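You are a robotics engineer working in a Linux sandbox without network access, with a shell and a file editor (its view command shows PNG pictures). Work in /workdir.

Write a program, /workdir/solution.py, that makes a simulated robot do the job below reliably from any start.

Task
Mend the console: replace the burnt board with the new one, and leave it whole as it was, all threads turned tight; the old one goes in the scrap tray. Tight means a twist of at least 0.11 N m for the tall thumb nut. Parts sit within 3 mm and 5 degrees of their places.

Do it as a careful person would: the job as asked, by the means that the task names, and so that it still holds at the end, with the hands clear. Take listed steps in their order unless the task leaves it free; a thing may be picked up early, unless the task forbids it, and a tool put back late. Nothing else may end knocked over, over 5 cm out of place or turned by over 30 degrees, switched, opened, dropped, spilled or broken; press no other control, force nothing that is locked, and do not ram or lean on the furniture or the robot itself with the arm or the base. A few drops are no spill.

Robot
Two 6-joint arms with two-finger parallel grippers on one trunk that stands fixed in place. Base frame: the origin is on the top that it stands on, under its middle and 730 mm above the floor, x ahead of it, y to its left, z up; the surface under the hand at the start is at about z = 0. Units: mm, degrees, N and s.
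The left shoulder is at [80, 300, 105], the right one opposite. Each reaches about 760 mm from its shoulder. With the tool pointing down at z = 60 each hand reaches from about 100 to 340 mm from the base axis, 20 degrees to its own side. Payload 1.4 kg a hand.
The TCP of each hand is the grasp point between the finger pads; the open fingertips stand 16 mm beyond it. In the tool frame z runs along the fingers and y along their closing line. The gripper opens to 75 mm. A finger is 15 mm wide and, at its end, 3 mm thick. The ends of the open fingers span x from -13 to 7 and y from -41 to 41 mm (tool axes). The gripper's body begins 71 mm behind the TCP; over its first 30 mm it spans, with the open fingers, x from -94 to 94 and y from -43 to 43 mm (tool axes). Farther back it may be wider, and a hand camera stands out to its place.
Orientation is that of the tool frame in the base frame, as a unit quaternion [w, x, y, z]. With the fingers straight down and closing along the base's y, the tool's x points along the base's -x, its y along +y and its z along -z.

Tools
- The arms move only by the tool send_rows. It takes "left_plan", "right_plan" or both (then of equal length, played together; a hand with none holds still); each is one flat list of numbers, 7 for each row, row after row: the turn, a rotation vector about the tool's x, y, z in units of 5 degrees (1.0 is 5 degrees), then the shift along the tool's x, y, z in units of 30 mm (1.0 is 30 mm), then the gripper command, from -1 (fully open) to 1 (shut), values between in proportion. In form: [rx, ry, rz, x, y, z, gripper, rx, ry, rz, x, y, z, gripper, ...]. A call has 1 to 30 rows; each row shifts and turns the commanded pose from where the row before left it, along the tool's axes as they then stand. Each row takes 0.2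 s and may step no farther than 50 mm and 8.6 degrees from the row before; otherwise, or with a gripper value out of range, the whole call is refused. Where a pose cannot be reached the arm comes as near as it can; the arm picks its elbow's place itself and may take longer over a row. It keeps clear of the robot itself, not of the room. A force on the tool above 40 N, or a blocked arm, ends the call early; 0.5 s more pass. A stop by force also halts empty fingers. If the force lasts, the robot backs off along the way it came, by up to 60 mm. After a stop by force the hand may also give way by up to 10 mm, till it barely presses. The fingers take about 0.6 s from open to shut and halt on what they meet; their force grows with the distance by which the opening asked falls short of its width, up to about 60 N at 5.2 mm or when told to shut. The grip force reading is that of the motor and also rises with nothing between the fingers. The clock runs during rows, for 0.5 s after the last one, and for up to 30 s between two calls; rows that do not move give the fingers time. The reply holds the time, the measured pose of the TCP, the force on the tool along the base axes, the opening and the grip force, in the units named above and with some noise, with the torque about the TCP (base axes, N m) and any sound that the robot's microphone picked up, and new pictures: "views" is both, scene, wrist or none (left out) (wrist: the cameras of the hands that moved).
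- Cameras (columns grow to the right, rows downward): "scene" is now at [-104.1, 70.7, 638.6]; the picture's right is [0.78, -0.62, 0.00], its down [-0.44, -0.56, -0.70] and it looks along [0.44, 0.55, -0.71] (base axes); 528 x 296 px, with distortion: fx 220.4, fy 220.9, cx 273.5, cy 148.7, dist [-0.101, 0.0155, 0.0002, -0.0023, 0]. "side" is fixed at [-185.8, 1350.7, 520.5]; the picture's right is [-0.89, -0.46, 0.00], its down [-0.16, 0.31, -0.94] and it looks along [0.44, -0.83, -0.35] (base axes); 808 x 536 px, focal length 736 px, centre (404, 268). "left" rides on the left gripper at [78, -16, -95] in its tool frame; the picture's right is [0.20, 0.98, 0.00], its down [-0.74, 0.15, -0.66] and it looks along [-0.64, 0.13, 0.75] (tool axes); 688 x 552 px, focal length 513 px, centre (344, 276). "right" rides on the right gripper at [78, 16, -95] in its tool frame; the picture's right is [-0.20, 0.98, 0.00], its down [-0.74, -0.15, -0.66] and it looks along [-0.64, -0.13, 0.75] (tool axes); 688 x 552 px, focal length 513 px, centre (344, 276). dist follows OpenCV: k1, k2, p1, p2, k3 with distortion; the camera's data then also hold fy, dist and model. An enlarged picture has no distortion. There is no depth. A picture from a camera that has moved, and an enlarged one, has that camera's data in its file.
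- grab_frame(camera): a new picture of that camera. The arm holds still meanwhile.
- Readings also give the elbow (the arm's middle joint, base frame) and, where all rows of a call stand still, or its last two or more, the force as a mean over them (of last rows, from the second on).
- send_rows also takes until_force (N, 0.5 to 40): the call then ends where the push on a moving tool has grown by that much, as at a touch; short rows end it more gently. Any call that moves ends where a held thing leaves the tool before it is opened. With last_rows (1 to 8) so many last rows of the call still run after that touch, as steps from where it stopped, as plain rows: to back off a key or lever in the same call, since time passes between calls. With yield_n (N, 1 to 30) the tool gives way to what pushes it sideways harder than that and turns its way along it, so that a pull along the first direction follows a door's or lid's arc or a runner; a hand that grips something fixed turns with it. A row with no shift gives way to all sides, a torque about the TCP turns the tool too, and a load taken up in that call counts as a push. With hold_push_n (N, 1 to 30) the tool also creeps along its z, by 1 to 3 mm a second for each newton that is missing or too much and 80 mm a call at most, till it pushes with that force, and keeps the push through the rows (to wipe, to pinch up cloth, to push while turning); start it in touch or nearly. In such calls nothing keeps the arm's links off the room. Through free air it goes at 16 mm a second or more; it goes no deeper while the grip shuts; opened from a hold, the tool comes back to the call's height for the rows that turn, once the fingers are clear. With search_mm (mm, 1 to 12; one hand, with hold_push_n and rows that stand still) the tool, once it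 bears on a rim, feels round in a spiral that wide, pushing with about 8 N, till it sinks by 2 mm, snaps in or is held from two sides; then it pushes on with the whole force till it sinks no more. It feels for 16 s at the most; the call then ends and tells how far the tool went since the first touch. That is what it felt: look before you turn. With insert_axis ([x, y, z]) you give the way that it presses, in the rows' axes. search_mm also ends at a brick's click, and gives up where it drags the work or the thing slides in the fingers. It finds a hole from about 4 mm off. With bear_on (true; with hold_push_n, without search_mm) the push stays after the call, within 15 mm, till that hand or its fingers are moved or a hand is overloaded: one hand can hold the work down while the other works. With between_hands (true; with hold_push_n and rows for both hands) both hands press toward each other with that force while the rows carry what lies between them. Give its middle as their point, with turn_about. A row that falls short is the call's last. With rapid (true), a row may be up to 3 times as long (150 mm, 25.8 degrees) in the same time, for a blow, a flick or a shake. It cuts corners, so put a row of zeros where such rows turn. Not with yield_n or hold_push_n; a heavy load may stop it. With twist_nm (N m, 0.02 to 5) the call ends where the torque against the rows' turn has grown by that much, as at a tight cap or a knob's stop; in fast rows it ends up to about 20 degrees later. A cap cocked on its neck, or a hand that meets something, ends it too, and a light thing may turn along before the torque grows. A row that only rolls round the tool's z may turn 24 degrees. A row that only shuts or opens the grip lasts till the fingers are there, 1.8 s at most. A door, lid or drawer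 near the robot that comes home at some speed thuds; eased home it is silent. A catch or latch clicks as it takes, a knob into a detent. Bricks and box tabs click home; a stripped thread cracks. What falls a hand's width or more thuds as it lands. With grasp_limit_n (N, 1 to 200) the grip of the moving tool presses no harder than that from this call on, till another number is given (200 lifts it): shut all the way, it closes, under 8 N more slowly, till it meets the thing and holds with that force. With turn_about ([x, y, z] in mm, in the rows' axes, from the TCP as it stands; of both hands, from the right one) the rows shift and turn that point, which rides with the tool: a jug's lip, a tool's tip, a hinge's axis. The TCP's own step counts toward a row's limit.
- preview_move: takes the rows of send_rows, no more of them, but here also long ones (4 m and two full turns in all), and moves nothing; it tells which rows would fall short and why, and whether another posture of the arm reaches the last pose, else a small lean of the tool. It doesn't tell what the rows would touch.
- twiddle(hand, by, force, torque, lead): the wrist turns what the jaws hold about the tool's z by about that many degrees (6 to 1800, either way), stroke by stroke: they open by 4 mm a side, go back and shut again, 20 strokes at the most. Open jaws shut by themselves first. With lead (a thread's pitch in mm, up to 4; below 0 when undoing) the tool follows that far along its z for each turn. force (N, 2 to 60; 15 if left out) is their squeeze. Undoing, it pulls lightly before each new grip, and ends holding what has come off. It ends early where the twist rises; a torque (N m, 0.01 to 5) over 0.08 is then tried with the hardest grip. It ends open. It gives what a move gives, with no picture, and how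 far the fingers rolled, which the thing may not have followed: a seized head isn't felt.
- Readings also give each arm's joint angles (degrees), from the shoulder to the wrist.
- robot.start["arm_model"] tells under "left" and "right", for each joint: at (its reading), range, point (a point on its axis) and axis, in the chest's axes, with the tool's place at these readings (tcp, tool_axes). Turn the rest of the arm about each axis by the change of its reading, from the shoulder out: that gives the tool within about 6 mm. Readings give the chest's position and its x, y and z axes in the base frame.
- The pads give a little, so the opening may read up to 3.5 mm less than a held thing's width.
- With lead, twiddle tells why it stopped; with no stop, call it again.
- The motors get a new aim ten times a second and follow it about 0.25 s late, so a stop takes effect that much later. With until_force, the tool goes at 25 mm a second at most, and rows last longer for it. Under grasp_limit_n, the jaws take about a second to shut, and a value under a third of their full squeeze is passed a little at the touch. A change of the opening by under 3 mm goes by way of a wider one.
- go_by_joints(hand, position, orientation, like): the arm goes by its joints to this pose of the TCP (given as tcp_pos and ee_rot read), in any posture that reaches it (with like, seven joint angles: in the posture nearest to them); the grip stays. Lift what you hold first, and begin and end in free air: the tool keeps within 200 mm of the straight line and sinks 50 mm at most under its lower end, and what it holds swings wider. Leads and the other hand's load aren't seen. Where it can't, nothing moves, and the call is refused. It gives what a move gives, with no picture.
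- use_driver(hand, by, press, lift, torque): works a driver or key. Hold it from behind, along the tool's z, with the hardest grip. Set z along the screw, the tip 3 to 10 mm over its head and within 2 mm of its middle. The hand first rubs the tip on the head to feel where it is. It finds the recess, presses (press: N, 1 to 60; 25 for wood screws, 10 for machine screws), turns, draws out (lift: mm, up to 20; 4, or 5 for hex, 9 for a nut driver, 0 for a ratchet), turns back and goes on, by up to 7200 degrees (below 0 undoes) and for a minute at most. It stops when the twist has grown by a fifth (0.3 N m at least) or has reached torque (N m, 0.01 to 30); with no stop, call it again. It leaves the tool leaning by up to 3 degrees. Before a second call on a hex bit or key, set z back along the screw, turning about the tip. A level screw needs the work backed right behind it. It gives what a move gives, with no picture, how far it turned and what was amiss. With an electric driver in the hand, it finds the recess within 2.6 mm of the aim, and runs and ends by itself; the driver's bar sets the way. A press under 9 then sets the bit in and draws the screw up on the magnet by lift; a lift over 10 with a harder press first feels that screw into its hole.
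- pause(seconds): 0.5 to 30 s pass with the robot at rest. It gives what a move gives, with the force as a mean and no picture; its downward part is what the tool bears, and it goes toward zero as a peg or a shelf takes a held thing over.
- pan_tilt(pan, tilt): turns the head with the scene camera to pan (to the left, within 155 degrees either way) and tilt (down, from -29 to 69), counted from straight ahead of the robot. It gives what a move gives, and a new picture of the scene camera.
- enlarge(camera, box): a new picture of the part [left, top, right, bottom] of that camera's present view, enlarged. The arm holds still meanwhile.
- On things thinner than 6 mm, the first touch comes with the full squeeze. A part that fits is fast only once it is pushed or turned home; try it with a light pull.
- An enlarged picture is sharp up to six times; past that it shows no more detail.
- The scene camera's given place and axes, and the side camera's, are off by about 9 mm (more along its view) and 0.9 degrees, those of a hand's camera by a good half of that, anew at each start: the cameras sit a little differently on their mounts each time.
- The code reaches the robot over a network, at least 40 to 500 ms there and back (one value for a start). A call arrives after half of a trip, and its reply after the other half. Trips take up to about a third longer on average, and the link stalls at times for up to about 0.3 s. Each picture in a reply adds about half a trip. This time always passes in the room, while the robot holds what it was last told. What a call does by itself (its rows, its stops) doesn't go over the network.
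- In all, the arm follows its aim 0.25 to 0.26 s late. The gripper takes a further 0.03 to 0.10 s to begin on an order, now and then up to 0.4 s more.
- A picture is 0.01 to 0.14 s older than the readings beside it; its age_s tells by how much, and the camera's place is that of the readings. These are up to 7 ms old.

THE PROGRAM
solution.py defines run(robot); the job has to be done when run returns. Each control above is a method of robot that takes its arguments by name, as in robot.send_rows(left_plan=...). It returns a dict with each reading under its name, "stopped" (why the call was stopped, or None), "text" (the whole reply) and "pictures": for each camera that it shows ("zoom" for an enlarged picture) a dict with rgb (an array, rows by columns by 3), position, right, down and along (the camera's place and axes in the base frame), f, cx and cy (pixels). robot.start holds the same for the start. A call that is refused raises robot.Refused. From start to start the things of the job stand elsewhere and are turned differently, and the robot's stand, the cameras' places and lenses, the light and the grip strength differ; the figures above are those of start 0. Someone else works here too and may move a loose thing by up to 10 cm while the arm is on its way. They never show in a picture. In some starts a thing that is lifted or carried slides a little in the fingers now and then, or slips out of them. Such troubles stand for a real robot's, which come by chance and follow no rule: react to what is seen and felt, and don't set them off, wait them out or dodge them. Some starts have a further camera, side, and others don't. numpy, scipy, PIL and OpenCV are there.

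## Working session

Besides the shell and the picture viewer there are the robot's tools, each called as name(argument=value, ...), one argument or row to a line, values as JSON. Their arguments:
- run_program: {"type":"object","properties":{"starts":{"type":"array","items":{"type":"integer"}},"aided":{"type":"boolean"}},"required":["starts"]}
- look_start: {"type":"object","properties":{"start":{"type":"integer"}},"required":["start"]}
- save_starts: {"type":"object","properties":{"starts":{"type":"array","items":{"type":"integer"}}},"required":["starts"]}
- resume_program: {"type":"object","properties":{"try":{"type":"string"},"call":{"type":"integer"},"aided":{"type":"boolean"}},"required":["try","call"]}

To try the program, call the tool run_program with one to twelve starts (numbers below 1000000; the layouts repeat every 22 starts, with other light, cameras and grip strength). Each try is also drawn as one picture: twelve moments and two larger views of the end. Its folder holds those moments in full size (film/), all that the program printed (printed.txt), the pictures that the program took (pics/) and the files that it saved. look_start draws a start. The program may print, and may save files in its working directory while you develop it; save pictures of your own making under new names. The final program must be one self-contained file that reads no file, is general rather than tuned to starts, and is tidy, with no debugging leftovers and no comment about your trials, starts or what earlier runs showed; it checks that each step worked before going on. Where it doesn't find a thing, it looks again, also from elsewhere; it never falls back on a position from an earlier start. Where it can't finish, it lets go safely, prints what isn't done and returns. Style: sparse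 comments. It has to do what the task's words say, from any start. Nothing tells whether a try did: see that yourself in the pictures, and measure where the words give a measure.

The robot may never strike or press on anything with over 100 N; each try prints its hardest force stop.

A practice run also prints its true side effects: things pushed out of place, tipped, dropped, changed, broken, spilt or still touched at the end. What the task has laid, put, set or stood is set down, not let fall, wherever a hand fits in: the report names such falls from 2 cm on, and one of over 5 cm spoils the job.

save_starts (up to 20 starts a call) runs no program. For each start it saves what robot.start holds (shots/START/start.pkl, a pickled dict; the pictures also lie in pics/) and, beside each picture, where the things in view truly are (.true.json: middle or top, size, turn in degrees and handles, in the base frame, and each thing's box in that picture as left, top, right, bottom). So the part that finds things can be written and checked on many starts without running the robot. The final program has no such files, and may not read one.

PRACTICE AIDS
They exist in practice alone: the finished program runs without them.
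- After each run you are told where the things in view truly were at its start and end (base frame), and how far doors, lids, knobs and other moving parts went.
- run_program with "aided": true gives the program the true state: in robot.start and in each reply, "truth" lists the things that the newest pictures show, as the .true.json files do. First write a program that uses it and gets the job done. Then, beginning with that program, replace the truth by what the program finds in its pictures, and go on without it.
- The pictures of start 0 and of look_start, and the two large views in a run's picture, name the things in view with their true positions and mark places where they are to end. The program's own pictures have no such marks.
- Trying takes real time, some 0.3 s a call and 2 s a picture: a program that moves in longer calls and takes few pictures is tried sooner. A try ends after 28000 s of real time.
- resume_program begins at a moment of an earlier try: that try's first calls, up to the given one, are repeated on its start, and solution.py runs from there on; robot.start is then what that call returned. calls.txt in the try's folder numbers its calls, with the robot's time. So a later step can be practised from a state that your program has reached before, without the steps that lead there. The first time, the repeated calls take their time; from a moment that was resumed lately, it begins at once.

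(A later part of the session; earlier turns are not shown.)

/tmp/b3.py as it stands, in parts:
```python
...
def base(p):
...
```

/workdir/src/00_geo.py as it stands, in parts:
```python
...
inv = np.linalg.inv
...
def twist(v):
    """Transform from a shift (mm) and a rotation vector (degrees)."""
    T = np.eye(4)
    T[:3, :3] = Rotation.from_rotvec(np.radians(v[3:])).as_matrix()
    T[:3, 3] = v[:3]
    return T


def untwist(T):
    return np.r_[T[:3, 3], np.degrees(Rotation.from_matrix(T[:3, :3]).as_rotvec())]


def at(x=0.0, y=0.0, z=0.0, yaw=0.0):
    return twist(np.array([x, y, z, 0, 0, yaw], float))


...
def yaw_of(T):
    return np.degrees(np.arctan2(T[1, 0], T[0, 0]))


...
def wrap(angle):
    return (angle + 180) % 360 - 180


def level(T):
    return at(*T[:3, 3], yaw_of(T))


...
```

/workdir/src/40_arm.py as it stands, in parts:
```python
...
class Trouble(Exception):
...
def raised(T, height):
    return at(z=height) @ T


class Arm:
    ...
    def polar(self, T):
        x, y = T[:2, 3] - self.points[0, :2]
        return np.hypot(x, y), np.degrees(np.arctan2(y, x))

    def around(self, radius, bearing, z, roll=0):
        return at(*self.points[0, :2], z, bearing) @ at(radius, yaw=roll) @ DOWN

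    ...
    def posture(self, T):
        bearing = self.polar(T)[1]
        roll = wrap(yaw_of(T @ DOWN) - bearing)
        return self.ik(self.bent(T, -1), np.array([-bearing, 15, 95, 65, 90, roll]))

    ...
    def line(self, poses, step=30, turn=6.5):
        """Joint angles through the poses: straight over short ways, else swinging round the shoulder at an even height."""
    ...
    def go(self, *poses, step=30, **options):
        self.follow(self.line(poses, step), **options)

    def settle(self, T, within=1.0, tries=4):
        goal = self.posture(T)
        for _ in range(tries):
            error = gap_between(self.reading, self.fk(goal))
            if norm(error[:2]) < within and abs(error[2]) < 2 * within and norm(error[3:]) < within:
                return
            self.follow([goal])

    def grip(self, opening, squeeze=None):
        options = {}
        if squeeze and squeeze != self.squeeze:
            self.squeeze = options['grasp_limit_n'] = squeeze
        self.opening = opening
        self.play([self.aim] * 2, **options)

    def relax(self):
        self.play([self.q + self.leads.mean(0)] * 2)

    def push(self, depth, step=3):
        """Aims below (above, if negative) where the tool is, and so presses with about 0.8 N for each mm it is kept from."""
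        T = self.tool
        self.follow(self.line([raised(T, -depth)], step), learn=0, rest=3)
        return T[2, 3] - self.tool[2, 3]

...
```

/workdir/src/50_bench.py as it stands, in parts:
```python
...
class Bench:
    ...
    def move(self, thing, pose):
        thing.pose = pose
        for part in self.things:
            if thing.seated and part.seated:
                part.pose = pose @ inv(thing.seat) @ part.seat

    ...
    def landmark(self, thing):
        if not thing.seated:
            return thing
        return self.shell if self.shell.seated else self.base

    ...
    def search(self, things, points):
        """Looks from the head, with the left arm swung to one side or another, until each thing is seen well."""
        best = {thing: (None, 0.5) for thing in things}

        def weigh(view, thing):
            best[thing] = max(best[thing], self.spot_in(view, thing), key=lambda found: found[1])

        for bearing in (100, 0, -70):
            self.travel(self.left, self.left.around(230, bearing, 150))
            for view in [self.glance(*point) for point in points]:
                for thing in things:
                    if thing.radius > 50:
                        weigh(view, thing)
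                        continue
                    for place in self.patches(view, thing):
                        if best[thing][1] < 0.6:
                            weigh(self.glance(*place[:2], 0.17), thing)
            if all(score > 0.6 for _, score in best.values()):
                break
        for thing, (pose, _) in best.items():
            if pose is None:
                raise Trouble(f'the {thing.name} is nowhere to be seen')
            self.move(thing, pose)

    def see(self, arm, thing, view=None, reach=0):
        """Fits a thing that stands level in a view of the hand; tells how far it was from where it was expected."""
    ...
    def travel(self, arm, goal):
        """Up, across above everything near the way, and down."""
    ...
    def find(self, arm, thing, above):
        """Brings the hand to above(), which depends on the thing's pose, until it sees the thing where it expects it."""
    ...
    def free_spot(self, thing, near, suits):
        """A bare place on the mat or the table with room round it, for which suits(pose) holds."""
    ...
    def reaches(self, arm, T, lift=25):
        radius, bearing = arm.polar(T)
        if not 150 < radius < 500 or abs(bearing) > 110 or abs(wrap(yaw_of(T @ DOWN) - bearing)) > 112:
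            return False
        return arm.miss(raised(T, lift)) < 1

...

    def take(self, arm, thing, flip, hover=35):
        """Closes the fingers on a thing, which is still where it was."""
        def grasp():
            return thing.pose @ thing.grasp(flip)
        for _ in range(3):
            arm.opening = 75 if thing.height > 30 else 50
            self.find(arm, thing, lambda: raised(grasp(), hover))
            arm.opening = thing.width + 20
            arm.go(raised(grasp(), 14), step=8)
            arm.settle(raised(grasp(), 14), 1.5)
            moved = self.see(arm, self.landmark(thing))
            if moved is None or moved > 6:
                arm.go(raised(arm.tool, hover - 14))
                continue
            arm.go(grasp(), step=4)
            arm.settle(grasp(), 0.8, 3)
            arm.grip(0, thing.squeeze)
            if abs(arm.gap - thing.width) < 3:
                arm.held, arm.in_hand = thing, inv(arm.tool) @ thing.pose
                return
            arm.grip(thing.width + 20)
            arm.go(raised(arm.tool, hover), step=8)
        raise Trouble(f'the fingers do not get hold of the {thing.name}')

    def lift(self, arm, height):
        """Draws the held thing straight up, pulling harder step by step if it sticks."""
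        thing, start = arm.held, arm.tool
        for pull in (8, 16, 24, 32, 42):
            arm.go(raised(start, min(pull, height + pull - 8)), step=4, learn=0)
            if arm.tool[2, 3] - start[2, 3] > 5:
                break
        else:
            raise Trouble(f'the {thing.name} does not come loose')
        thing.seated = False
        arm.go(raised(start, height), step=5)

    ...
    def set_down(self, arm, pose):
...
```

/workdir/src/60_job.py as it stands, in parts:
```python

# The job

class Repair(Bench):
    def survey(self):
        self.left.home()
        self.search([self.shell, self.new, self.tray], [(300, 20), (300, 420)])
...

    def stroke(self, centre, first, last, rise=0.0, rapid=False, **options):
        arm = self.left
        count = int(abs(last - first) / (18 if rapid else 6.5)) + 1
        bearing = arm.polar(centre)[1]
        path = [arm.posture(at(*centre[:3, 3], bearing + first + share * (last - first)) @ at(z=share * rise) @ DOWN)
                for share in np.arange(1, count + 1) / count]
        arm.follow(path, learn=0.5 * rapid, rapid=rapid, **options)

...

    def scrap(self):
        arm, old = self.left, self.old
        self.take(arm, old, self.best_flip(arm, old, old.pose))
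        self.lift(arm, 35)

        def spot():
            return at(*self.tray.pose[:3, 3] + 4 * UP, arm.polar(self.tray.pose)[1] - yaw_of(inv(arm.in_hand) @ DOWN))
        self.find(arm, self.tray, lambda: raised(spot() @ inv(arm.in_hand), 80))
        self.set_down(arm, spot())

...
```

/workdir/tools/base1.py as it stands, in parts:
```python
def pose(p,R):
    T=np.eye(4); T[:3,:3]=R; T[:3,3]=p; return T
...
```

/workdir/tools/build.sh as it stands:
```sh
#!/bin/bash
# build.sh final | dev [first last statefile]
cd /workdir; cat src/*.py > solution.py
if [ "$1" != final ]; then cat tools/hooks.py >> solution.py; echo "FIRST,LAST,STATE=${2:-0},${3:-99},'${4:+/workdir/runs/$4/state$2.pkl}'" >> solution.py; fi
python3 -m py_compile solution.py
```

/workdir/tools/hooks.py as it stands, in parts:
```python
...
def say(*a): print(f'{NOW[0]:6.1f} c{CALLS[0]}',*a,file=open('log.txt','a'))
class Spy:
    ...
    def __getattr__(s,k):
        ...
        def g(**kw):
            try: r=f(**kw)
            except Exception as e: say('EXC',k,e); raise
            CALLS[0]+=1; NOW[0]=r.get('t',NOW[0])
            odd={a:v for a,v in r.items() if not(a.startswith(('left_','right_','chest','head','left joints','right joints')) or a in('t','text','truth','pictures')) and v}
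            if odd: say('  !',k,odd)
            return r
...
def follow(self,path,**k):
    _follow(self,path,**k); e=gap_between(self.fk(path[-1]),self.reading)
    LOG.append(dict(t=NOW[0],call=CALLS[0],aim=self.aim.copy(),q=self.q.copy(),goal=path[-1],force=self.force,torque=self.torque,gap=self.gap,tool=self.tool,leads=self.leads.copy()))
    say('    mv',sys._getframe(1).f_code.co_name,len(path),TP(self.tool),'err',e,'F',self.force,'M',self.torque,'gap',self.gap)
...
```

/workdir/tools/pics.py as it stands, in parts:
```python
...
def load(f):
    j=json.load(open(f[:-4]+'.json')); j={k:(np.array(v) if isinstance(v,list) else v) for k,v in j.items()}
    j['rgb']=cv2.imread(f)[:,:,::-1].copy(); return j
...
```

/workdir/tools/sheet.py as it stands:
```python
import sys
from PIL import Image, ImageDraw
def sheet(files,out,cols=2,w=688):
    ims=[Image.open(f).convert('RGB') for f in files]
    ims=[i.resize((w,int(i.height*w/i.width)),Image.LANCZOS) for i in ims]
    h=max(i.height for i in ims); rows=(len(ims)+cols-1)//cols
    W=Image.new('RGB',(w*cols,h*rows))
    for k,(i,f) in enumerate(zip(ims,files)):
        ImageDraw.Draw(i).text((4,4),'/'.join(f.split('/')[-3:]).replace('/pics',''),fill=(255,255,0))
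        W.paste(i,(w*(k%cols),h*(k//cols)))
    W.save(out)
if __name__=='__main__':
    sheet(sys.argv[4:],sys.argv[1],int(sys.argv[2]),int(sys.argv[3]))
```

View /workdir/view/a.png

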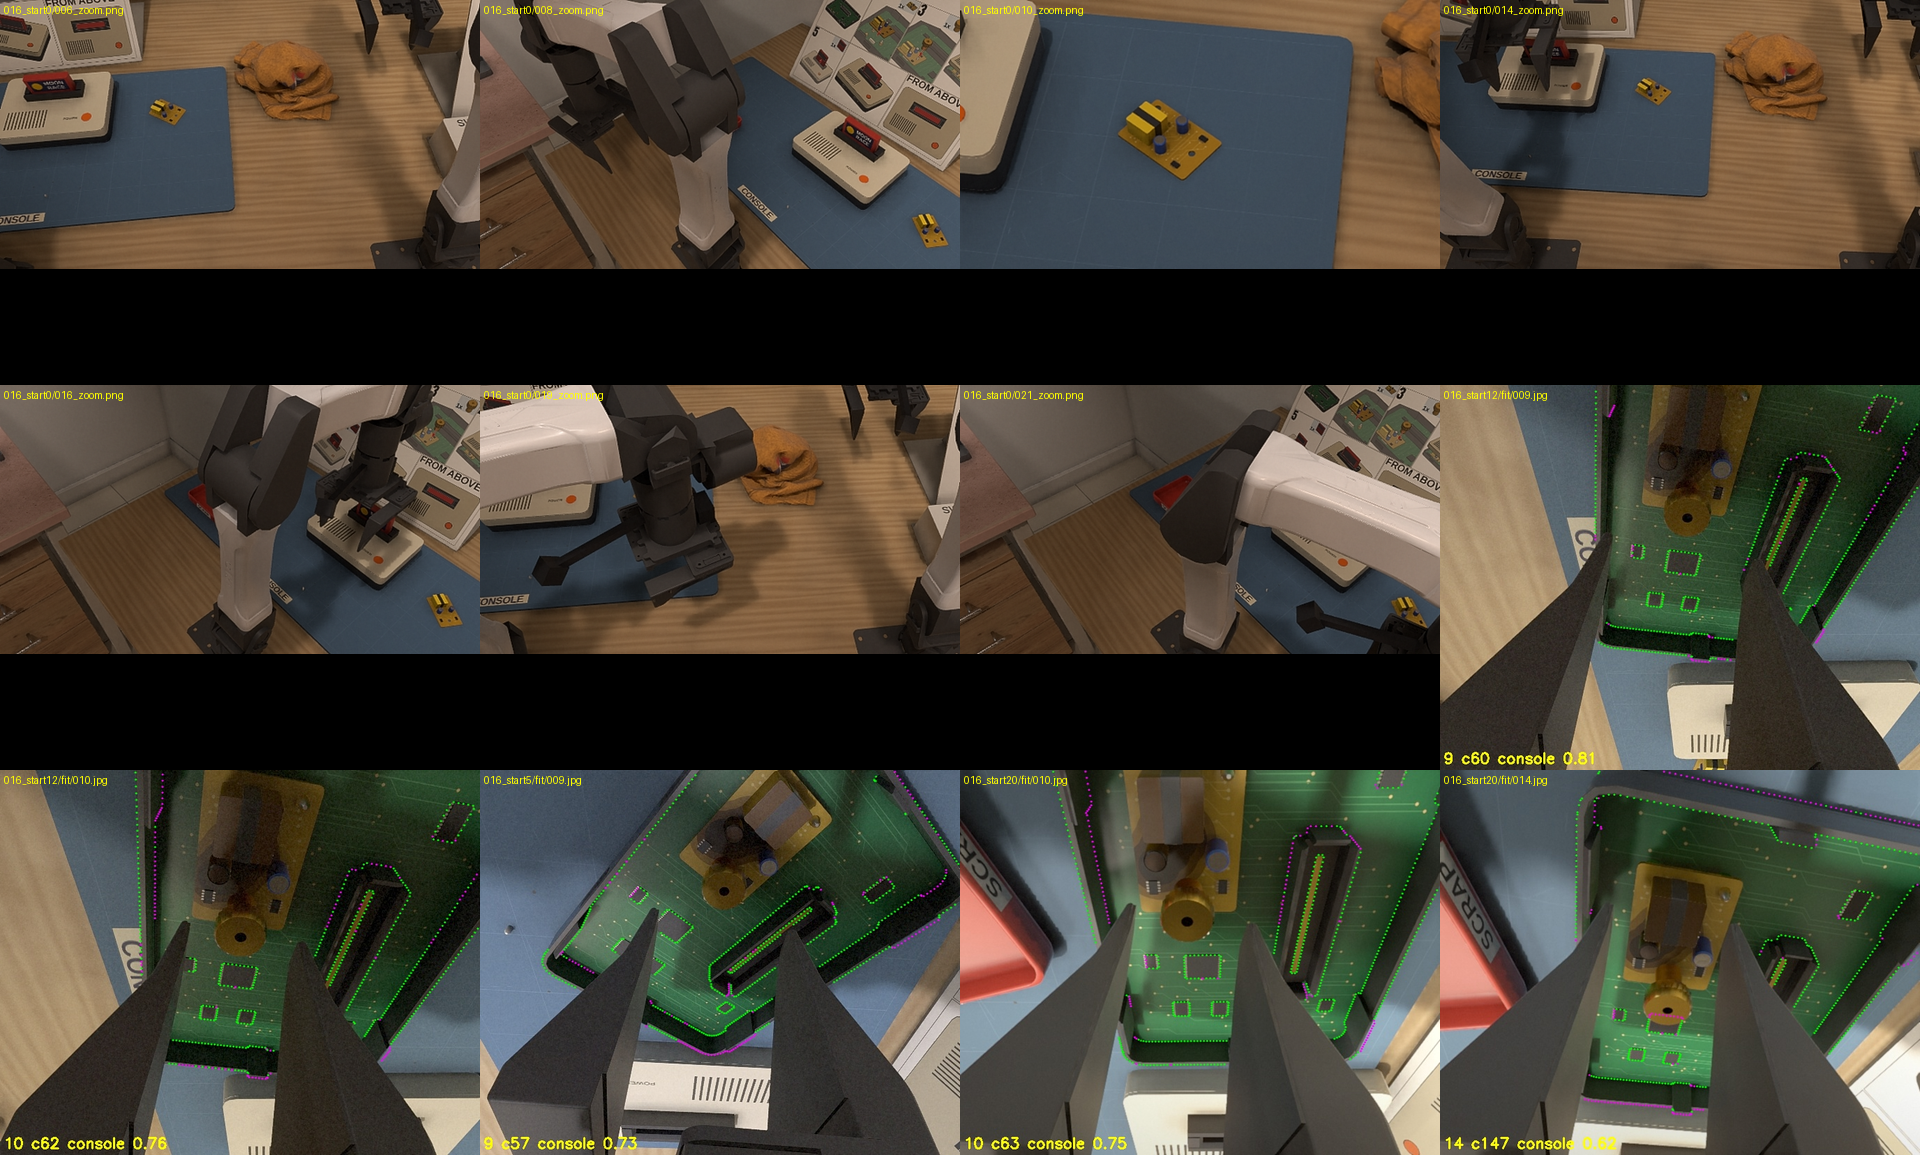

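```bash
cd /workdir && python3 - <<'E'
s=open('src/50_bench.py').read()
s=s.replace('''        for bearing in (100, 0, -70):
            self.travel(self.left, self.left.around(230, bearing, 150))
''','''        for radius, bearing in ((350, 105), (370, -10), (230, 60), (350, -70)):
            self.travel(self.left, self.left.around(radius, bearing, 135))
''')
a=s.index("    def take(self"); b=s.index("    def lift(self")
s=s[:a]+'''    def clasp(self, arm, thing, flip):
        """Shuts the fingers, which centres the thing between them; tells whether they hold it."""
        before = inv(thing.pose @ thing.grasp(flip)) @ arm.tool
        arm.grip(0, thing.squeeze)
        if abs(arm.gap - thing.width) < 3:
            arm.held, arm.in_hand = thing, inv(thing.grasp(flip) @ twist(untwist(before) * [1, 0, 1, 0, 1, 0]))
        return arm.held is thing

    def take(self, arm, thing, flip, hover=35):
        """Closes the fingers on a thing, which is still where it was."""
        def grasp():
            return thing.pose @ thing.grasp(flip)
        for _ in range(3):
            arm.opening = 75 if thing.height > 30 else 50
            self.find(arm, thing, lambda: raised(grasp(), hover))
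            arm.opening = thing.width + 20
            arm.go(raised(grasp(), 14), step=8)
            arm.settle(raised(grasp(), 14), 1.5)
            moved = self.see(arm, self.landmark(thing))
            if moved is None or moved > 6:
                arm.go(raised(arm.tool, hover - 14))
                continue
            arm.go(grasp(), step=4)
            arm.settle(grasp(), 1.2, 3)
            if self.clasp(arm, thing, flip):
                return
            arm.grip(thing.width + 20)
            arm.go(raised(arm.tool, hover), step=8)
        raise Trouble(f'the fingers do not get hold of the {thing.name}')

'''+s[b:]
open('src/50_bench.py','w').write(s)
s=open('src/60_job.py').read()
a=s.index("    def stroke(self"); b=s.index("    def scrap(self")
s=s[:a]+'''    def roll_flip(self, roll):
        return wrap(self.left.polar(self.nut.pose)[1] + roll - yaw_of(self.nut.pose))

    def stroke(self, axis, angle, rise=0.0, step=7.5, **options):
        """Turns the tool about the upright axis of a pose."""
        arm, start, count = self.left, inv(axis) @ self.left.tool, int(abs(angle) / step) + 1
        path = [arm.posture(axis @ at(z=share * rise, yaw=share * angle) @ start) for share in np.arange(1, count + 1) / count]
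        arm.follow(path, learn=0, rapid=step > 8, **options)

    def regrip(self, roll):
        """Lets go of the nut, swings back and takes it again."""
        arm, nut = self.left, self.nut
        arm.relax()
        arm.grip(38)
        arm.held = None
        goal = nut.pose @ nut.grasp(self.roll_flip(roll))
        arm.go(raised(arm.tool, 8), step=8, learn=0)
        arm.follow(arm.line([raised(goal, 8)], turn=18)[:-1] + [arm.posture(raised(goal, 8))] * 2, rapid=True, learn=0)
        self.see(arm, self.base)
        goal = nut.pose @ nut.grasp(self.roll_flip(roll))
        arm.go(goal, step=4)
        arm.settle(goal, 1.3, 3)
        return self.clasp(arm, nut, self.roll_flip(roll))

    def unscrew(self):
        arm, nut = self.left, self.nut
        self.take(arm, nut, self.roll_flip(-SWING))
        for _ in range(24):
            self.stroke(level(arm.tool @ arm.in_hand), 2 * SWING, 2.5)
            if -arm.push(-7) > 4:
                break
            nut.seat = raised(nut.seat, PITCH * SWING / 180)
            self.move(self.base, self.base.pose)
            if not self.regrip(-SWING):
                raise Trouble('lost')
        else:
            raise Trouble('the thumb nut does not come off')
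        nut.pose = arm.tool @ arm.in_hand
        self.lift(arm, 25)
        self.set_down(arm, self.free_spot(nut, nut.pose, lambda pose: self.reaches(arm, pose @ inv(arm.in_hand), 60)))

'''+s[b:]
s=s.replace("# The job\n","# The job\n\nSWING, PITCH = 102, 0.7\n\n")
open('src/60_job.py','w').write(s)
s=open('tools/hooks.py').read()
s=s.replace("""            odd={a:v""","""            if r.get('truth') and r.get('pictures'):
                say('      truth',*[f"{t['name'].split()[-1][:5]}{np.array(t['centre']).round(1).tolist()}{t.get('yaw',0):.0f}" for t in r['truth'] if 'centre' in t and t['name'].split()[-1] in('nut','base','board')])
            odd={a:v""").replace("'left joints','right joints')","'left joints','right joints','stopped in')")
open('tools/hooks.py','w').write(s)
E
cat runs/016_start5/calls.txt | sed -n 50,58p | cut -c1-150; python3 - <<'E'
import pickle
for s in (5,12,20): print(pickle.load(open(f'/workdir/runs/016_start{s}/state4.pkl','rb'))[3])
import json;print(json.load(open('/workdir/shots/0/pics/000_left.true.json'))['things'][:2])
E
tools/build.sh dev
```

```text
50 74.2 s send_rows
51 75.7 s send_rows
52 76.7 s send_rows
53 77.9 s send_rows
54 79.3 s send_rows
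55 79.4 s grab_frame
56 83.9 s send_rows
57 84.0 s grab_frame
58 86.8 s send_rows
55
58
57
[{'name': 'console base', 'centre': [401.0, 313.0, 21.0], 'size': [190.0, 136.0, 29.0], 'yaw': -91.0, 'tilt': 0, 'foot_top_z': [6.0, 35.0]}, {'name': 'new board', 'centre': [389.0, 117.0, 14.0], 'size': [60.0, 40.0, 16.0], 'yaw': -124.0, 'tilt': 0, 'foot_top_z': [6.0, 22.0]}]
```

run_program(
  starts=[0,5,12],
  aided=true,
)

```text
start 0: the program ran to its end; ended at 380 s after 196 calls; force stops 0; side effects: none; picture: runs/017_start0/film.png
truly, at the start (base frame, mm): console base middle [401.0, 313.0, 21.0], turned -91.0 degrees; new board middle [389.0, 117.0, 14.0], turned -124.0 degrees; top shell middle [401.0, 313.0, 47.0], turned -91.0 degrees; game cartridge middle [425.0, 312.0, 57.0], turned -91.0 degrees; scrap tray top [267.0, 598.0, 10.0], turned -91.0 degrees; project mat middle [342.0, 361.0, 6.0], turned -91.0 degrees; orange t-shirt middle [436.0, -117.0, 32.0], its own corners (two of the hem, then the upper outer ends) [[440.0, -196.0, 1.0], [432.0, -124.0, 1.0], [534.0, -68.0, 1.0], [359.0, -172.0, 1.0]], the middle of its top edge [458.0, -33.0, 5.0], 20% lying open; console leaflet middle [625.0, 384.0, 133.0], turned -89.0 degrees; scrap tray middle [267.0, 598.0, 17.0], turned -91.0 degrees; project mat middle [395.0, 280.0, -247.0], turned -90.0 degrees
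truly, at the end (base frame, mm): console base middle [401.0, 313.0, 21.0], turned -91.0 degrees; new board middle [389.0, 117.0, 14.0], turned -124.0 degrees; top shell middle [209.0, -104.0, 17.0], turned 0.0 degrees; game cartridge middle [240.0, 241.0, 45.0], turned -90.0 degrees; burnt board middle [267.0, 601.0, 18.0], turned -123.0 degrees; scrap tray top [267.0, 598.0, 10.0], turned -91.0 degrees; project mat middle [342.0, 361.0, 6.0], turned -91.0 degrees; orange t-shirt middle [436.0, -117.0, 32.0], its own corners (two of the hem, then the upper outer ends) [[440.0, -196.0, 1.0], [432.0, -124.0, 1.0], [534.0, -68.0, 1.0], [359.0, -172.0, 1.0]], the middle of its top edge [458.0, -33.0, 5.0], 20% lying open; console leaflet middle [625.0, 384.0, 133.0], turned -89.0 degrees; scrap tray middle [267.0, 598.0, 17.0], turned -91.0 degrees; project mat middle [395.0, 280.0, -247.0], turned -90.0 degrees

start 5: the program ran to its end; ended at 354 s after 196 calls; force stops 0; side effects: none; picture: runs/017_start5/film.png
truly, at the start (base frame, mm): console base middle [333.0, 244.0, 21.0], turned -129.0 degrees; new board middle [343.0, -94.0, 14.0], turned -5.0 degrees; top shell middle [333.0, 244.0, 47.0], turned -129.0 degrees; game cartridge middle [352.0, 229.0, 57.0], turned -129.0 degrees; scrap tray top [229.0, 501.0, 10.0], turned -91.0 degrees; orange t-shirt middle [386.0, -217.0, 32.0], its own corners (two of the hem, then the upper outer ends) [[390.0, -296.0, 1.0], [382.0, -224.0, 1.0], [484.0, -168.0, 1.0], [309.0, -272.0, 1.0]], the middle of its top edge [408.0, -133.0, 5.0], 20% lying open; project mat middle [306.0, 265.0, 6.0], turned -91.0 degrees; console leaflet middle [585.0, 234.0, 133.0], turned -90.0 degrees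; scrap tray middle [229.0, 501.0, 17.0], turned -91.0 degrees
truly, at the end (base frame, mm): console base middle [331.0, 245.0, 21.0], turned -128.0 degrees; new board middle [343.0, -94.0, 14.0], turned -5.0 degrees; tall thumb nut middle [221.0, 336.0, 17.0], turned -79.0 degrees; top shell middle [303.0, 45.0, 23.0], turned 178.0 degrees; game cartridge middle [380.0, 476.0, 45.0], turned -92.0 degrees; burnt board middle [230.0, 504.0, 18.0], turned -130.0 degrees; scrap tray top [229.0, 501.0, 10.0], turned -91.0 degrees; project mat middle [305.0, 265.0, 6.0], turned -91.0 degrees; orange t-shirt middle [386.0, -217.0, 32.0], its own corners (two of the hem, then the upper outer ends) [[390.0, -296.0, 1.0], [382.0, -224.0, 1.0], [484.0, -168.0, 1.0], [309.0, -272.0, 1.0]], the middle of its top edge [408.0, -133.0, 5.0], 20% lying open; scrap tray middle [229.0, 501.0, 17.0], turned -91.0 degrees; console leaflet middle [585.0, 234.0, 133.0], turned -90.0 degrees

start 12: the program ran to its end; ended at 369 s after 191 calls; force stops 0; side effects: console burnt is still touched; picture: runs/017_start12/film.png
truly, at the start (base frame, mm): console base middle [304.0, 219.0, 21.0], turned -100.0 degrees; new board middle [312.0, -113.0, 14.0], turned -99.0 degrees; top shell middle [304.0, 219.0, 47.0], turned -100.0 degrees; game cartridge middle [328.0, 215.0, 57.0], turned -100.0 degrees; scrap tray top [285.0, 405.0, 10.0], turned -90.0 degrees; orange t-shirt middle [436.0, -317.0, 32.0], its own corners (two of the hem, then the upper outer ends) [[440.0, -396.0, 1.0], [432.0, -324.0, 1.0], [534.0, -268.0, 1.0], [359.0, -372.0, 1.0]], the middle of its top edge [458.0, -233.0, 5.0], 20% lying open; project mat middle [365.0, 170.0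, 6.0], turned -90.0 degrees; scrap tray middle [285.0, 405.0, 17.0], turned -90.0 degrees; console leaflet middle [644.0, 177.0, 133.0], turned -89.0 degrees
truly, at the end (base frame, mm): console base middle [304.0, 220.0, 21.0], turned -100.0 degrees; new board middle [312.0, -113.0, 14.0], turned -99.0 degrees; tall thumb nut middle [482.0, 163.0, 17.0], turned -36.0 degrees; top shell middle [343.0, 19.0, 23.0], turned 2.0 degrees; game cartridge middle [460.0, 440.0, 45.0], turned -89.0 degrees; burnt board middle [300.0, 428.0, 97.0], turned -151.0 degrees; scrap tray top [285.0, 405.0, 10.0], turned -90.0 degrees; orange t-shirt middle [436.0, -317.0, 32.0], its own corners (two of the hem, then the upper outer ends) [[440.0, -396.0, 1.0], [432.0, -324.0, 1.0], [534.0, -268.0, 1.0], [359.0, -372.0, 1.0]], the middle of its top edge [458.0, -233.0, 5.0], 20% lying open; scrap tray middle [285.0, 405.0, 17.0], turned -90.0 degrees; project mat middle [365.0, 170.0, 6.0], turned -90.0 degrees; console leaflet middle [644.0, 177.0, 133.0], turned -89.0 degrees
Stopped: the hand does not find the scrap tray. Not done: put the burnt board in the scrap tray, peek.
```

```bash
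cd /workdir && grep -v "joints allow" runs/017_start5/log.txt | sed -n '/STEP 4/,$p' | grep -v "mv settle\|mv go\|mv regrip\|fit#" | cut -c1-150 | head -120; echo; grep -v "joints allow" runs/017_start0/log.txt | sed -n '/STEP 4/,$p' | grep "push\|STEP\|spot\|nut\|touch [^1]" | grep -v truth| cut -c1-150
```

```text
  77.0 c53 STEP 4 undo the thumb nut
  82.0 c55       truth base[333.0, 244.0, 21.0]-129 board[343.0, -94.0, 14.0]-5 nut[322.0, 276.0, 33.0]-129 board[335.0, 292.0, 28.0]-129
  82.0 c55   see console [ 334.3  247.     8.8 -126.4] 5.0 bend [-1.6  1.6]
  84.5 c57       truth base[333.0, 244.0, 21.0]-129 board[343.0, -94.0, 14.0]-5 nut[322.0, 276.0, 33.0]-129 board[335.0, 292.0, 28.0]-129
  84.5 c57   see console [ 333.8  247.1    8.5 -126.5] 0.5 bend [-1.8  1.5]
  90.4 c61    grip (0, 30) 19.0 [ 322.   278.1   54.4 -107.1   -0.4    0.2]
  96.9 c62     mv stroke 28 [324.  277.2  52.5  94.9   0.2   0.1] err [ 1.6 -0.5 -4.4 -0.  -0.2 -2.1] F [ 0.9 -0.1 -3.3] M -0.04 gap 19.0
  98.7 c63     mv push 3 [323.2 277.3  52.7  96.5   0.8   0.2] err [-0.8  0.1 -6.8 -0.1  0.5  1.6] F [ -0.1  -2.  -10.6] M 0.01 gap 19.0
 100.9 c65    grip (38,) 38.0 [324.  277.6  52.1  96.5   0.5   0.1]
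 105.2 c68       truth base[333.0, 245.0, 21.0]-129 board[343.0, -94.0, 14.0]-5 nut[322.0, 276.0, 33.0]75 board[335.0, 292.0, 28.0]-129
 105.2 c68   see console [ 333.8  245.6    8.9 -126.6] 1.5 bend [-1.7  1.6]
 111.0 c71    grip (0, 30) 17.9 [ 322.2  276.6   54.5 -107.2    0.1   -0.1]
 117.7 c72     mv stroke 28 [323.7 277.4  52.9  94.6  -0.4  -0.4] err [ 1.8  2.3 -4.1  0.5 -0.2 -2.1] F [ 1.1  0.6 -1.1] M -0.07 gap 17.9
 119.5 c73     mv push 3 [322.8 277.1  53.1  95.8   0.1  -0.5] err [-0.9 -0.3 -6.8  0.   0.4  1.2] F [-0.7 -1.3 -8.2] M 0.04 gap 17.9
 121.7 c75    grip (38,) 38.0 [323.4 277.4  52.3  96.   -0.   -0.6]
 126.0 c78       truth base[332.0, 245.0, 21.0]-128 board[343.0, -94.0, 14.0]-5 nut[322.0, 276.0, 33.0]-85 board[334.0, 292.0, 28.0]-128
 126.0 c78   see console [ 333.5  245.7    8.8 -126.3] 0.4 bend [-1.6  1.6]
 130.6 c80    grip (0, 30) 19.0 [ 322.   276.7   53.1 -107.1   -0.1   -0.1]
 137.3 c81     mv stroke 28 [323.5 277.7  51.9  94.9  -0.   -0.3] err [ 1.4  0.7 -3.7  0.5 -0.  -2. ] F [ 1.8  0.1 -1.9] M -0.01 gap 19.0
 139.1 c82     mv push 3 [322.6 277.6  52.4  96.4   0.5  -0.3] err [-0.9 -0.1 -6.5 -0.   0.5  1.5] F [ -0.1  -1.3 -10.3] M 0.01 gap 19.0
 141.3 c84    grip (38,) 38.0 [323.6 277.7  51.5  96.3   0.3  -0.3]
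 145.6 c87       truth base[332.0, 245.0, 21.0]-128 board[343.0, -94.0, 14.0]-5 nut[322.0, 276.0, 34.0]118 board[334.0, 292.0, 28.0]-128
 145.6 c87   see console [ 333.3  245.5    9.1 -126.4] 0.3 bend [-1.6  1.6]
 150.1 c89    grip (0, 30) 17.9 [ 322.   276.7   54.8 -107.1   -0.1   -0.1]
 156.7 c90     mv stroke 28 [323.4 277.4  53.7  95.1  -0.1  -0.4] err [ 1.4  1.8 -3.6  0.6 -0.1 -1.8] F [ 3.1 -0.2 -1.7] M -0.01 gap 17.9
 158.6 c91     mv push 3 [322.3 277.4  53.8  96.6   0.4  -0.4] err [-1.1  0.  -6.9 -0.   0.5  1.5] F [  0.1  -1.1 -10.2] M -0.04 gap 17.9
 160.8 c93    grip (38,) 38.0 [323.  277.   53.   96.6   0.2  -0.5]
 165.1 c96       truth base[332.0, 245.0, 21.0]-128 board[343.0, -94.0, 14.0]-5 nut[321.0, 276.0, 34.0]-40 board[334.0, 292.0, 28.0]-128
 165.1 c96   see console [ 333.   245.8    8.8 -126. ] 0.5 bend [-1.7  1.7]
 169.7 c98    grip (0, 30) 19.0 [ 321.2  276.    54.3 -107.1    0.     0. ]
 176.3 c99     mv stroke 28 [322.9 278.6  52.9  95.3  -0.3  -0.5] err [ 1.6  1.8 -3.9  0.6 -0.2 -1.6] F [ 2.8  0.3 -2. ] M -0.06 gap 19.0
 178.1 c100     mv push 3 [321.7 278.6  53.3  96.6   0.1  -0.4] err [-1.2  0.  -6.6 -0.1  0.4  1.4] F [ -0.3  -1.6 -10.2] M 0.01 gap 19.0
 180.4 c102    grip (38,) 38.0 [322.4 278.5  52.6  96.6   0.   -0.5]
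 184.6 c105       truth base[332.0, 245.0, 21.0]-128 board[343.0, -94.0, 14.0]-5 nut[321.0, 276.0, 35.0]164 board[333.0, 292.0, 28.0]-128
 184.6 c105   see console [ 332.1  245.9    9.  -126. ] 0.9 bend [-1.7  1.6]
 189.3 c107    grip (0, 30) 17.9 [ 320.8  277.5   54.7 -107.1   -0.     0. ]
 195.8 c108     mv stroke 28 [322.6 278.1  53.6  95.   -0.6  -0.5] err [ 1.9  1.9 -3.6  0.6 -0.5 -1.9] F [ 2.4  0.5 -2.1] M -0.05 gap 17.9
 197.6 c109     mv push 3 [321.7 278.   53.7  96.5  -0.3  -0.6] err [-0.9 -0.1 -6.9  0.   0.2  1.5] F [ -0.   -1.3 -10. ] M 0.06 gap 17.9
 199.8 c111    grip (38,) 38.0 [322.5 277.6  53.2  96.4  -0.3  -0.6]
 204.0 c114       truth base[332.0, 245.0, 21.0]-128 board[343.0, -94.0, 14.0]-5 nut[321.0, 276.0, 35.0]5 board[333.0, 292.0, 28.0]-128
 204.0 c114   see console [ 332.1  245.6    9.  -125.9] 0.3 bend [-1.5  1.5]
 208.1 c116    grip (0, 30) 19.0 [ 320.4  275.5   54.2 -107.7   -0.2   -0.1]
 214.8 c117     mv stroke 28 [322.2 278.6  53.1  94.7  -0.5  -0.5] err [ 1.5  1.9 -3.6  0.7 -0.5 -1.6] F [ 2.6  0.5 -1.5] M 0.01 gap 19.0
 216.6 c118     mv push 3 [321.3 278.6  53.3  96.1  -0.1  -0.5] err [-0.9  0.  -6.8 -0.   0.3  1.4] F [ 0.  -1.1 -9.8] M 0.05 gap 19.0
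 218.8 c120    grip (38,) 38.0 [321.9 278.8  52.6  96.1  -0.3  -0.5]
 223.2 c123       truth base[331.0, 245.0, 21.0]-128 board[343.0, -94.0, 14.0]-5 nut[320.0, 276.0, 35.0]-151 board[333.0, 292.0, 28.0]-128
 223.2 c123   see console [ 331.7  245.9    9.  -125.9] 0.5 bend [-1.8  1.5]
 227.9 c125    grip (0, 30) 17.9 [ 320.7  277.    56.6 -107.3   -0.4    0. ]
 234.6 c126     mv stroke 28 [322.3 277.3  55.3  94.6   0.1  -0.3] err [ 1.2  0.7 -3.8  0.5 -0.3 -2.1] F [ 2.6 -0.7 -2.2] M -0.04 gap 17.9
 236.4 c127     mv push 3 [321.6 277.6  55.6  96.2   0.4  -0.3] err [-0.7  0.3 -6.7 -0.   0.3  1.5] F [ 0.4 -1.7 -9.3] M 0.06 gap 17.9
 238.7 c129    grip (38,) 38.0 [322.3 277.5  54.6  96.2   0.3  -0.4]
 242.9 c132       truth base[331.0, 245.0, 21.0]-128 board[343.0, -94.0, 14.0]-5 nut[320.0, 276.0, 36.0]50 board[333.0, 292.0, 28.0]-128
 242.9 c132   see console [ 331.7  246.1    9.3 -125.8] 0.2 bend [-1.8  1.5]
 247.3 c134    grip (0, 30) 19.0 [ 320.5  276.7   56.  -107.4   -0.3    0. ]
 254.0 c135     mv stroke 28 [322.2 277.6  54.8  94.9  -0.1  -0. ] err [ 1.4  0.6 -3.7  0.2 -0.3 -1.7] F [ 2.4 -0.3 -2.3] M 0.0 gap 19.0
 255.8 c136     mv push 3 [321.4 277.4  55.   96.3   0.3   0.1] err [-0.8 -0.2 -6.8 -0.1  0.4  1.5] F [-0.4 -1.  -9.3] M 0.02 gap 19.0
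 258.1 c138    grip (38,) 38.0 [322.3 277.1  54.4  96.3   0.2  -0.1]
 262.3 c141       truth base[331.0, 245.0, 21.0]-128 board[343.0, -94.0, 14.0]-5 nut[320.0, 276.0, 36.0]-106 board[333.0, 292.0, 28.0]-128
 262.3 c141   see console [ 331.8  245.9    9.1 -125.9] 0.2 bend [-1.8  1.5]
 267.0 c143    grip (0, 30) 17.9 [ 320.5  276.9   56.9 -107.1   -0.2   -0.1]
 273.7 c144     mv stroke 28 [322.3 278.   55.8  95.1  -0.3  -0.2] err [ 1.6  1.4 -3.6  0.4 -0.4 -1.8] F [ 1.4  1.2 -1. ] M 0.0 gap 17.9
 275.5 c145     mv push 3 [321.4 277.8  55.9  96.5   0.   -0.3] err [-0.9 -0.2 -6.9  0.   0.2  1.4] F [-0.6 -0.9 -9.7] M 0.05 gap 17.9
 277.8 c147    grip (38,) 38.0 [322.2 277.8  55.1  96.5  -0.2  -0.3]
 282.1 c150       truth base[331.0, 245.0, 21.0]-128 board[343.0, -94.0, 14.0]-5 nut[320.0, 276.0, 36.0]95 board[333.0, 292.0, 28.0]-128
 282.1 c150   see console [ 331.8  245.9    9.1 -125.9] 0.0 bend [-1.8  1.5]
 287.0 c152    grip (0, 30) 19.0 [ 320.7  276.1   57.2 -107.2   -0.1   -0.1]
 293.6 c153     mv stroke 28 [320.7 276.4  59.   95.   -0.5   0.1] err [-0.1  0.1 -0.7  0.2 -0.6 -1.8] F [ 1.5 -0.3  0.4] M -0.03 gap 19.0
 295.5 c154     mv push 3 [320.4 276.6  64.9  96.3  -0.3  -0. ] err [-0.3  0.2 -1.1  0.   0.2  1.4] F [-0.2 -0.5 -2.2] M 0.03 gap 19.0
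 297.9 c156  spot for thumb nut [220. 340.   6.  60.]
 300.1 c158       truth base[331.0, 245.0, 21.0]-128 board[343.0, -94.0, 14.0]-5 nut[218.0, 335.0, 39.0]-79
 303.6 c160     mv touch 1 [221.6 340.1  41.6  79.   -0.6  -0.9] err [ 1.6  0.3 -0.4  0.5 -0.6  0.2] F [1.4 1.3 0.5] M -0.04 gap 19.0
 305.0 c161     mv touch 1 [220.2 340.4  38.   79.   -0.2  -0.6] err [ 0.2  0.6 -1.   0.2 -0.2  0.2] F [ 0.  -0.2  1.4] M 0.02 gap 19.0
 306.4 c162     mv touch 1 [219.9 339.3  35.6  78.5   0.1  -0.5] err [-0.1 -0.5 -0.4  0.1  0.1 -0.4] F [-0.2  0.1  1.8] M 0.04 gap 19.0
 307.8 c163     mv touch 1 [219.9 340.   35.4  78.7   0.1  -0.5] err [-0.1  0.2  2.4  0.1  0.1 -0.1] F [0.  0.4 5.5] M -0.02 gap 19.0
 309.2 c164     mv touch 1 [219.8 340.2  35.2  78.9   0.1  -0.3] err [-0.2  0.4  5.2 -0.1  0.1  0. ] F [-0.2  0.7  8.2] M 0.02 gap 19.0
 309.2 c164    touch -1.513998591765656
 311.4 c166    grip (34.2,) 33.8 [219.9 340.   35.8  78.7   0.1  -0.5]
 312.9 c168       truth base[331.0, 245.0, 21.0]-128 board[343.0, -94.0, 14.0]-5 nut[221.0, 336.0, 17.0]-79 board[333.0, 292.0, 28.0]-128
 312.9 c168   see thumb nut [219.7 339.9   6.3  58.8] 1.3 bend [-1.8  1.5]
 312.9 c168 STEP 5 put the burnt board in the scrap tray
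 315.6 c170       truth base[331.0, 245.0, 21.0]-128 board[343.0, -94.0, 14.0]-5 nut[221.0, 336.0, 17.0]-79 board[333.0, 292.0, 28.0]-128
 315.6 c170   see console [ 334.1  245.2    4.4 -126.3] 2.5 bend [-1.5  0.8]
 317.8 c172       truth base[331.0, 245.0, 21.0]-128 board[343.0, -94.0, 14.0]-5 board[333.0, 292.0, 28.0]-128
 317.8 c172   see console [ 334.1  244.7    4.1 -126.5] 0.5 bend [-1.4  0.9]
 322.8 c175    grip (0, 40) 19.0 [338.7 305.3  40.2  53.2   0.6   0.4]
 328.5 c179       truth base[331.0, 245.0, 21.0]-128 board[343.0, -94.0, 14.0]-5 board[222.0, 482.0, 96.0]-131
 328.5 c179   see scrap tray [224.  510.8   4.3 -88.9] 24.4 bend [-1.4  0.9]
 330.2 c181       truth base[331.0, 245.0, 21.0]-128 board[343.0, -94.0, 14.0]-5 board[227.0, 505.0, 96.0]-130
 330.2 c181   see scrap tray [224.3 507.5   5.8 -89.2] 3.4 bend [-1.4  0.9]
 332.2 c183       truth base[331.0, 245.0, 21.0]-128 board[343.0, -94.0, 14.0]-5 board[228.0, 503.0, 43.0]-130
 336.2 c185     mv touch 1 [231.6 522.4  34.6  51.3   1.5   0.4] err [ 0.6 -0.  -0.8 -0.  -0.2  0. ] F [-0.4  0.1  1. ] M 0.02 gap 19.0
 337.6 c186     mv touch 1 [232.7 523.5  32.2  51.3   1.4   0.4] err [ 1.7  1.1 -0.2  0.  -0.3  0. ] F [-0.3 -0.1  0.8] M -0.04 gap 19.0
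 339.0 c187     mv touch 1 [232.8 523.8  31.7  51.3   1.3   0.3] err [ 1.8  1.4  2.3  0.1 -0.4  0. ] F [0.2 0.9 3.9] M 0.0 gap 19.0
 340.4 c188     mv touch 1 [232.9 523.9  31.4  51.3   1.3   0.3] err [ 1.9  1.5  5.   0.1 -0.4  0. ] F [0.6 1.7 7.5] M 0.04 gap 19.0
 340.4 c188    touch 1.298483464999471
 342.6 c190    grip (36,) 36.1 [232.7 523.6  32.   51.3   1.2   0.4]
 344.1 c192       truth base[331.0, 245.0, 21.0]-128 board[343.0, -94.0, 14.0]-5 board[230.0, 504.0, 18.0]-130
 344.1 c192   see burnt board [ 226.   509.    11.4 -128.4] 0.3 bend [-1.4  0.9]
 344.1 c192 STEP 6 peek
 349.1 c194       truth base[331.0, 245.0, 21.0]-128 board[343.0, -94.0, 14.0]-5
 349.1 c194   see console [ 329.3  243.8    6.3 -126.3] 4.9 bend [-1.4  0.7]
 353.9 c196       truth base[331.0, 245.0, 21.0]-128 board[343.0, -94.0, 14.0]-5 board[230.0, 504.0, 18.0]-130
 353.9 c196   see console [ 334.   246.7    3.9 -126. ] 5.5 bend [-1.5  0.9]
 353.9 c196 END

  87.8 c53 STEP 4 undo the thumb nut
 109.4 c62     mv push 3 [372.9 334.3  52.6 107.1   0.8  -0.2] err [-1.1 -0.2 -6.7 -0.1  0.3  1. ] F [-1.3 -1.  -9.9] M 0.0 gap 17.8
 130.5 c72     mv push 3 [372.8 335.1  54.7 107.8   1.   -0.6] err [-1.1 -0.1 -6.9 -0.   0.1  1.1] F [-0.9 -1.2 -4.8] M 0.01 gap 18.9
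 150.6 c81     mv push 3 [373.1 334.6  56.6 107.5  -0.5  -1.3] err [-0.6 -0.2 -6.5 -0.1  0.3  1. ] F [ 0.4 -1.2 -9.7] M 0.01 gap 17.8
 170.5 c90     mv push 3 [372.6 335.3  55.1 107.    1.1  -0.6] err [-1.3  0.1 -6.6 -0.2  0.4  1.1] F [-0.8 -1.1 -9.6] M 0.06 gap 18.9
 190.2 c99     mv push 3 [373.  333.9  56.4 107.5   0.4  -0.9] err [-1.1 -0.1 -6.8 -0.3  0.3  1.7] F [-0.4 -0.9 -9.5] M 0.07 gap 17.8
 209.9 c108     mv push 3 [372.5 335.1  55.5 107.5   0.1  -0.6] err [-0.9 -0.3 -6.9 -0.1  0.3  1.6] F [-1.1 -0.8 -9.5] M 0.02 gap 18.9
 229.7 c117     mv push 3 [372.6 334.6  57.8 107.2   0.2  -0.7] err [-1.2  0.5 -6.3 -0.2  0.1  1.6] F [-0.6 -0.8 -9.6] M 0.05 gap 17.8
 250.4 c127     mv push 3 [372.7 334.5  58.3 107.5   0.6  -0.7] err [-0.8 -0.9 -6.6 -0.1  0.5  1. ] F [-1.1 -1.  -9.4] M 0.02 gap 18.9
 270.4 c136     mv push 3 [372.6 335.3  56.4 107.2   0.5  -0.6] err [-1.1  0.1 -6.6 -0.1  0.4  1.7] F [-0.8 -1.4 -9.6] M 0.05 gap 17.8
 290.3 c145     mv push 3 [372.6 334.2  58.2 107.7   0.3  -0.7] err [-1.   0.  -6.3 -0.   0.2  1.7] F [-0.9 -0.6 -9.1] M 0.03 gap 18.9
 311.3 c155     mv push 3 [373.4 331.9  66.6 107.1   0.3  -0.3] err [ 0.5 -0.2 -0.7 -0.1  0.2  1.1] F [ 0.5 -0.6 -2.2] M 0.01 gap 18.1
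 314.2 c157  spot for thumb nut [420. 500.   6. 120.]
 317.3 c159   fit#20 thumb nut 0.70 [ 1.3  0.  -1.9 -0.  -0.2 -0. ]
 325.8 c164    touch -1.6590977607107362
 329.8 c168   fit#21 thumb nut 0.77 [-0.1 -1.3  1.2 -0.  -0.  -0.8]
 329.8 c168   see thumb nut [420.6 500.9   5.6 119.3] 1.5 bend [-1.   3.4]
 329.8 c168 STEP 5 put the burnt board in the scrap tray
 357.7 c186    touch 2.3616210613959936
 361.7 c190 STEP 6 peek
```

```bash
cd /workdir && ls runs/017_start5/fit/*.jpg | tail -1; ls runs/017_start0/fit/*.jpg | tail -1;  python3 tools/sheet.py view/a.png 3 640 $(ls runs/017_start5/fit/*.jpg | tail -3) $(ls runs/017_start0/fit/*.jpg | tail -3) $(ls runs/017_start12/fit/*.jpg | tail -3)
```

```text
runs/017_start5/fit/030.jpg
runs/017_start0/fit/030.jpg
```

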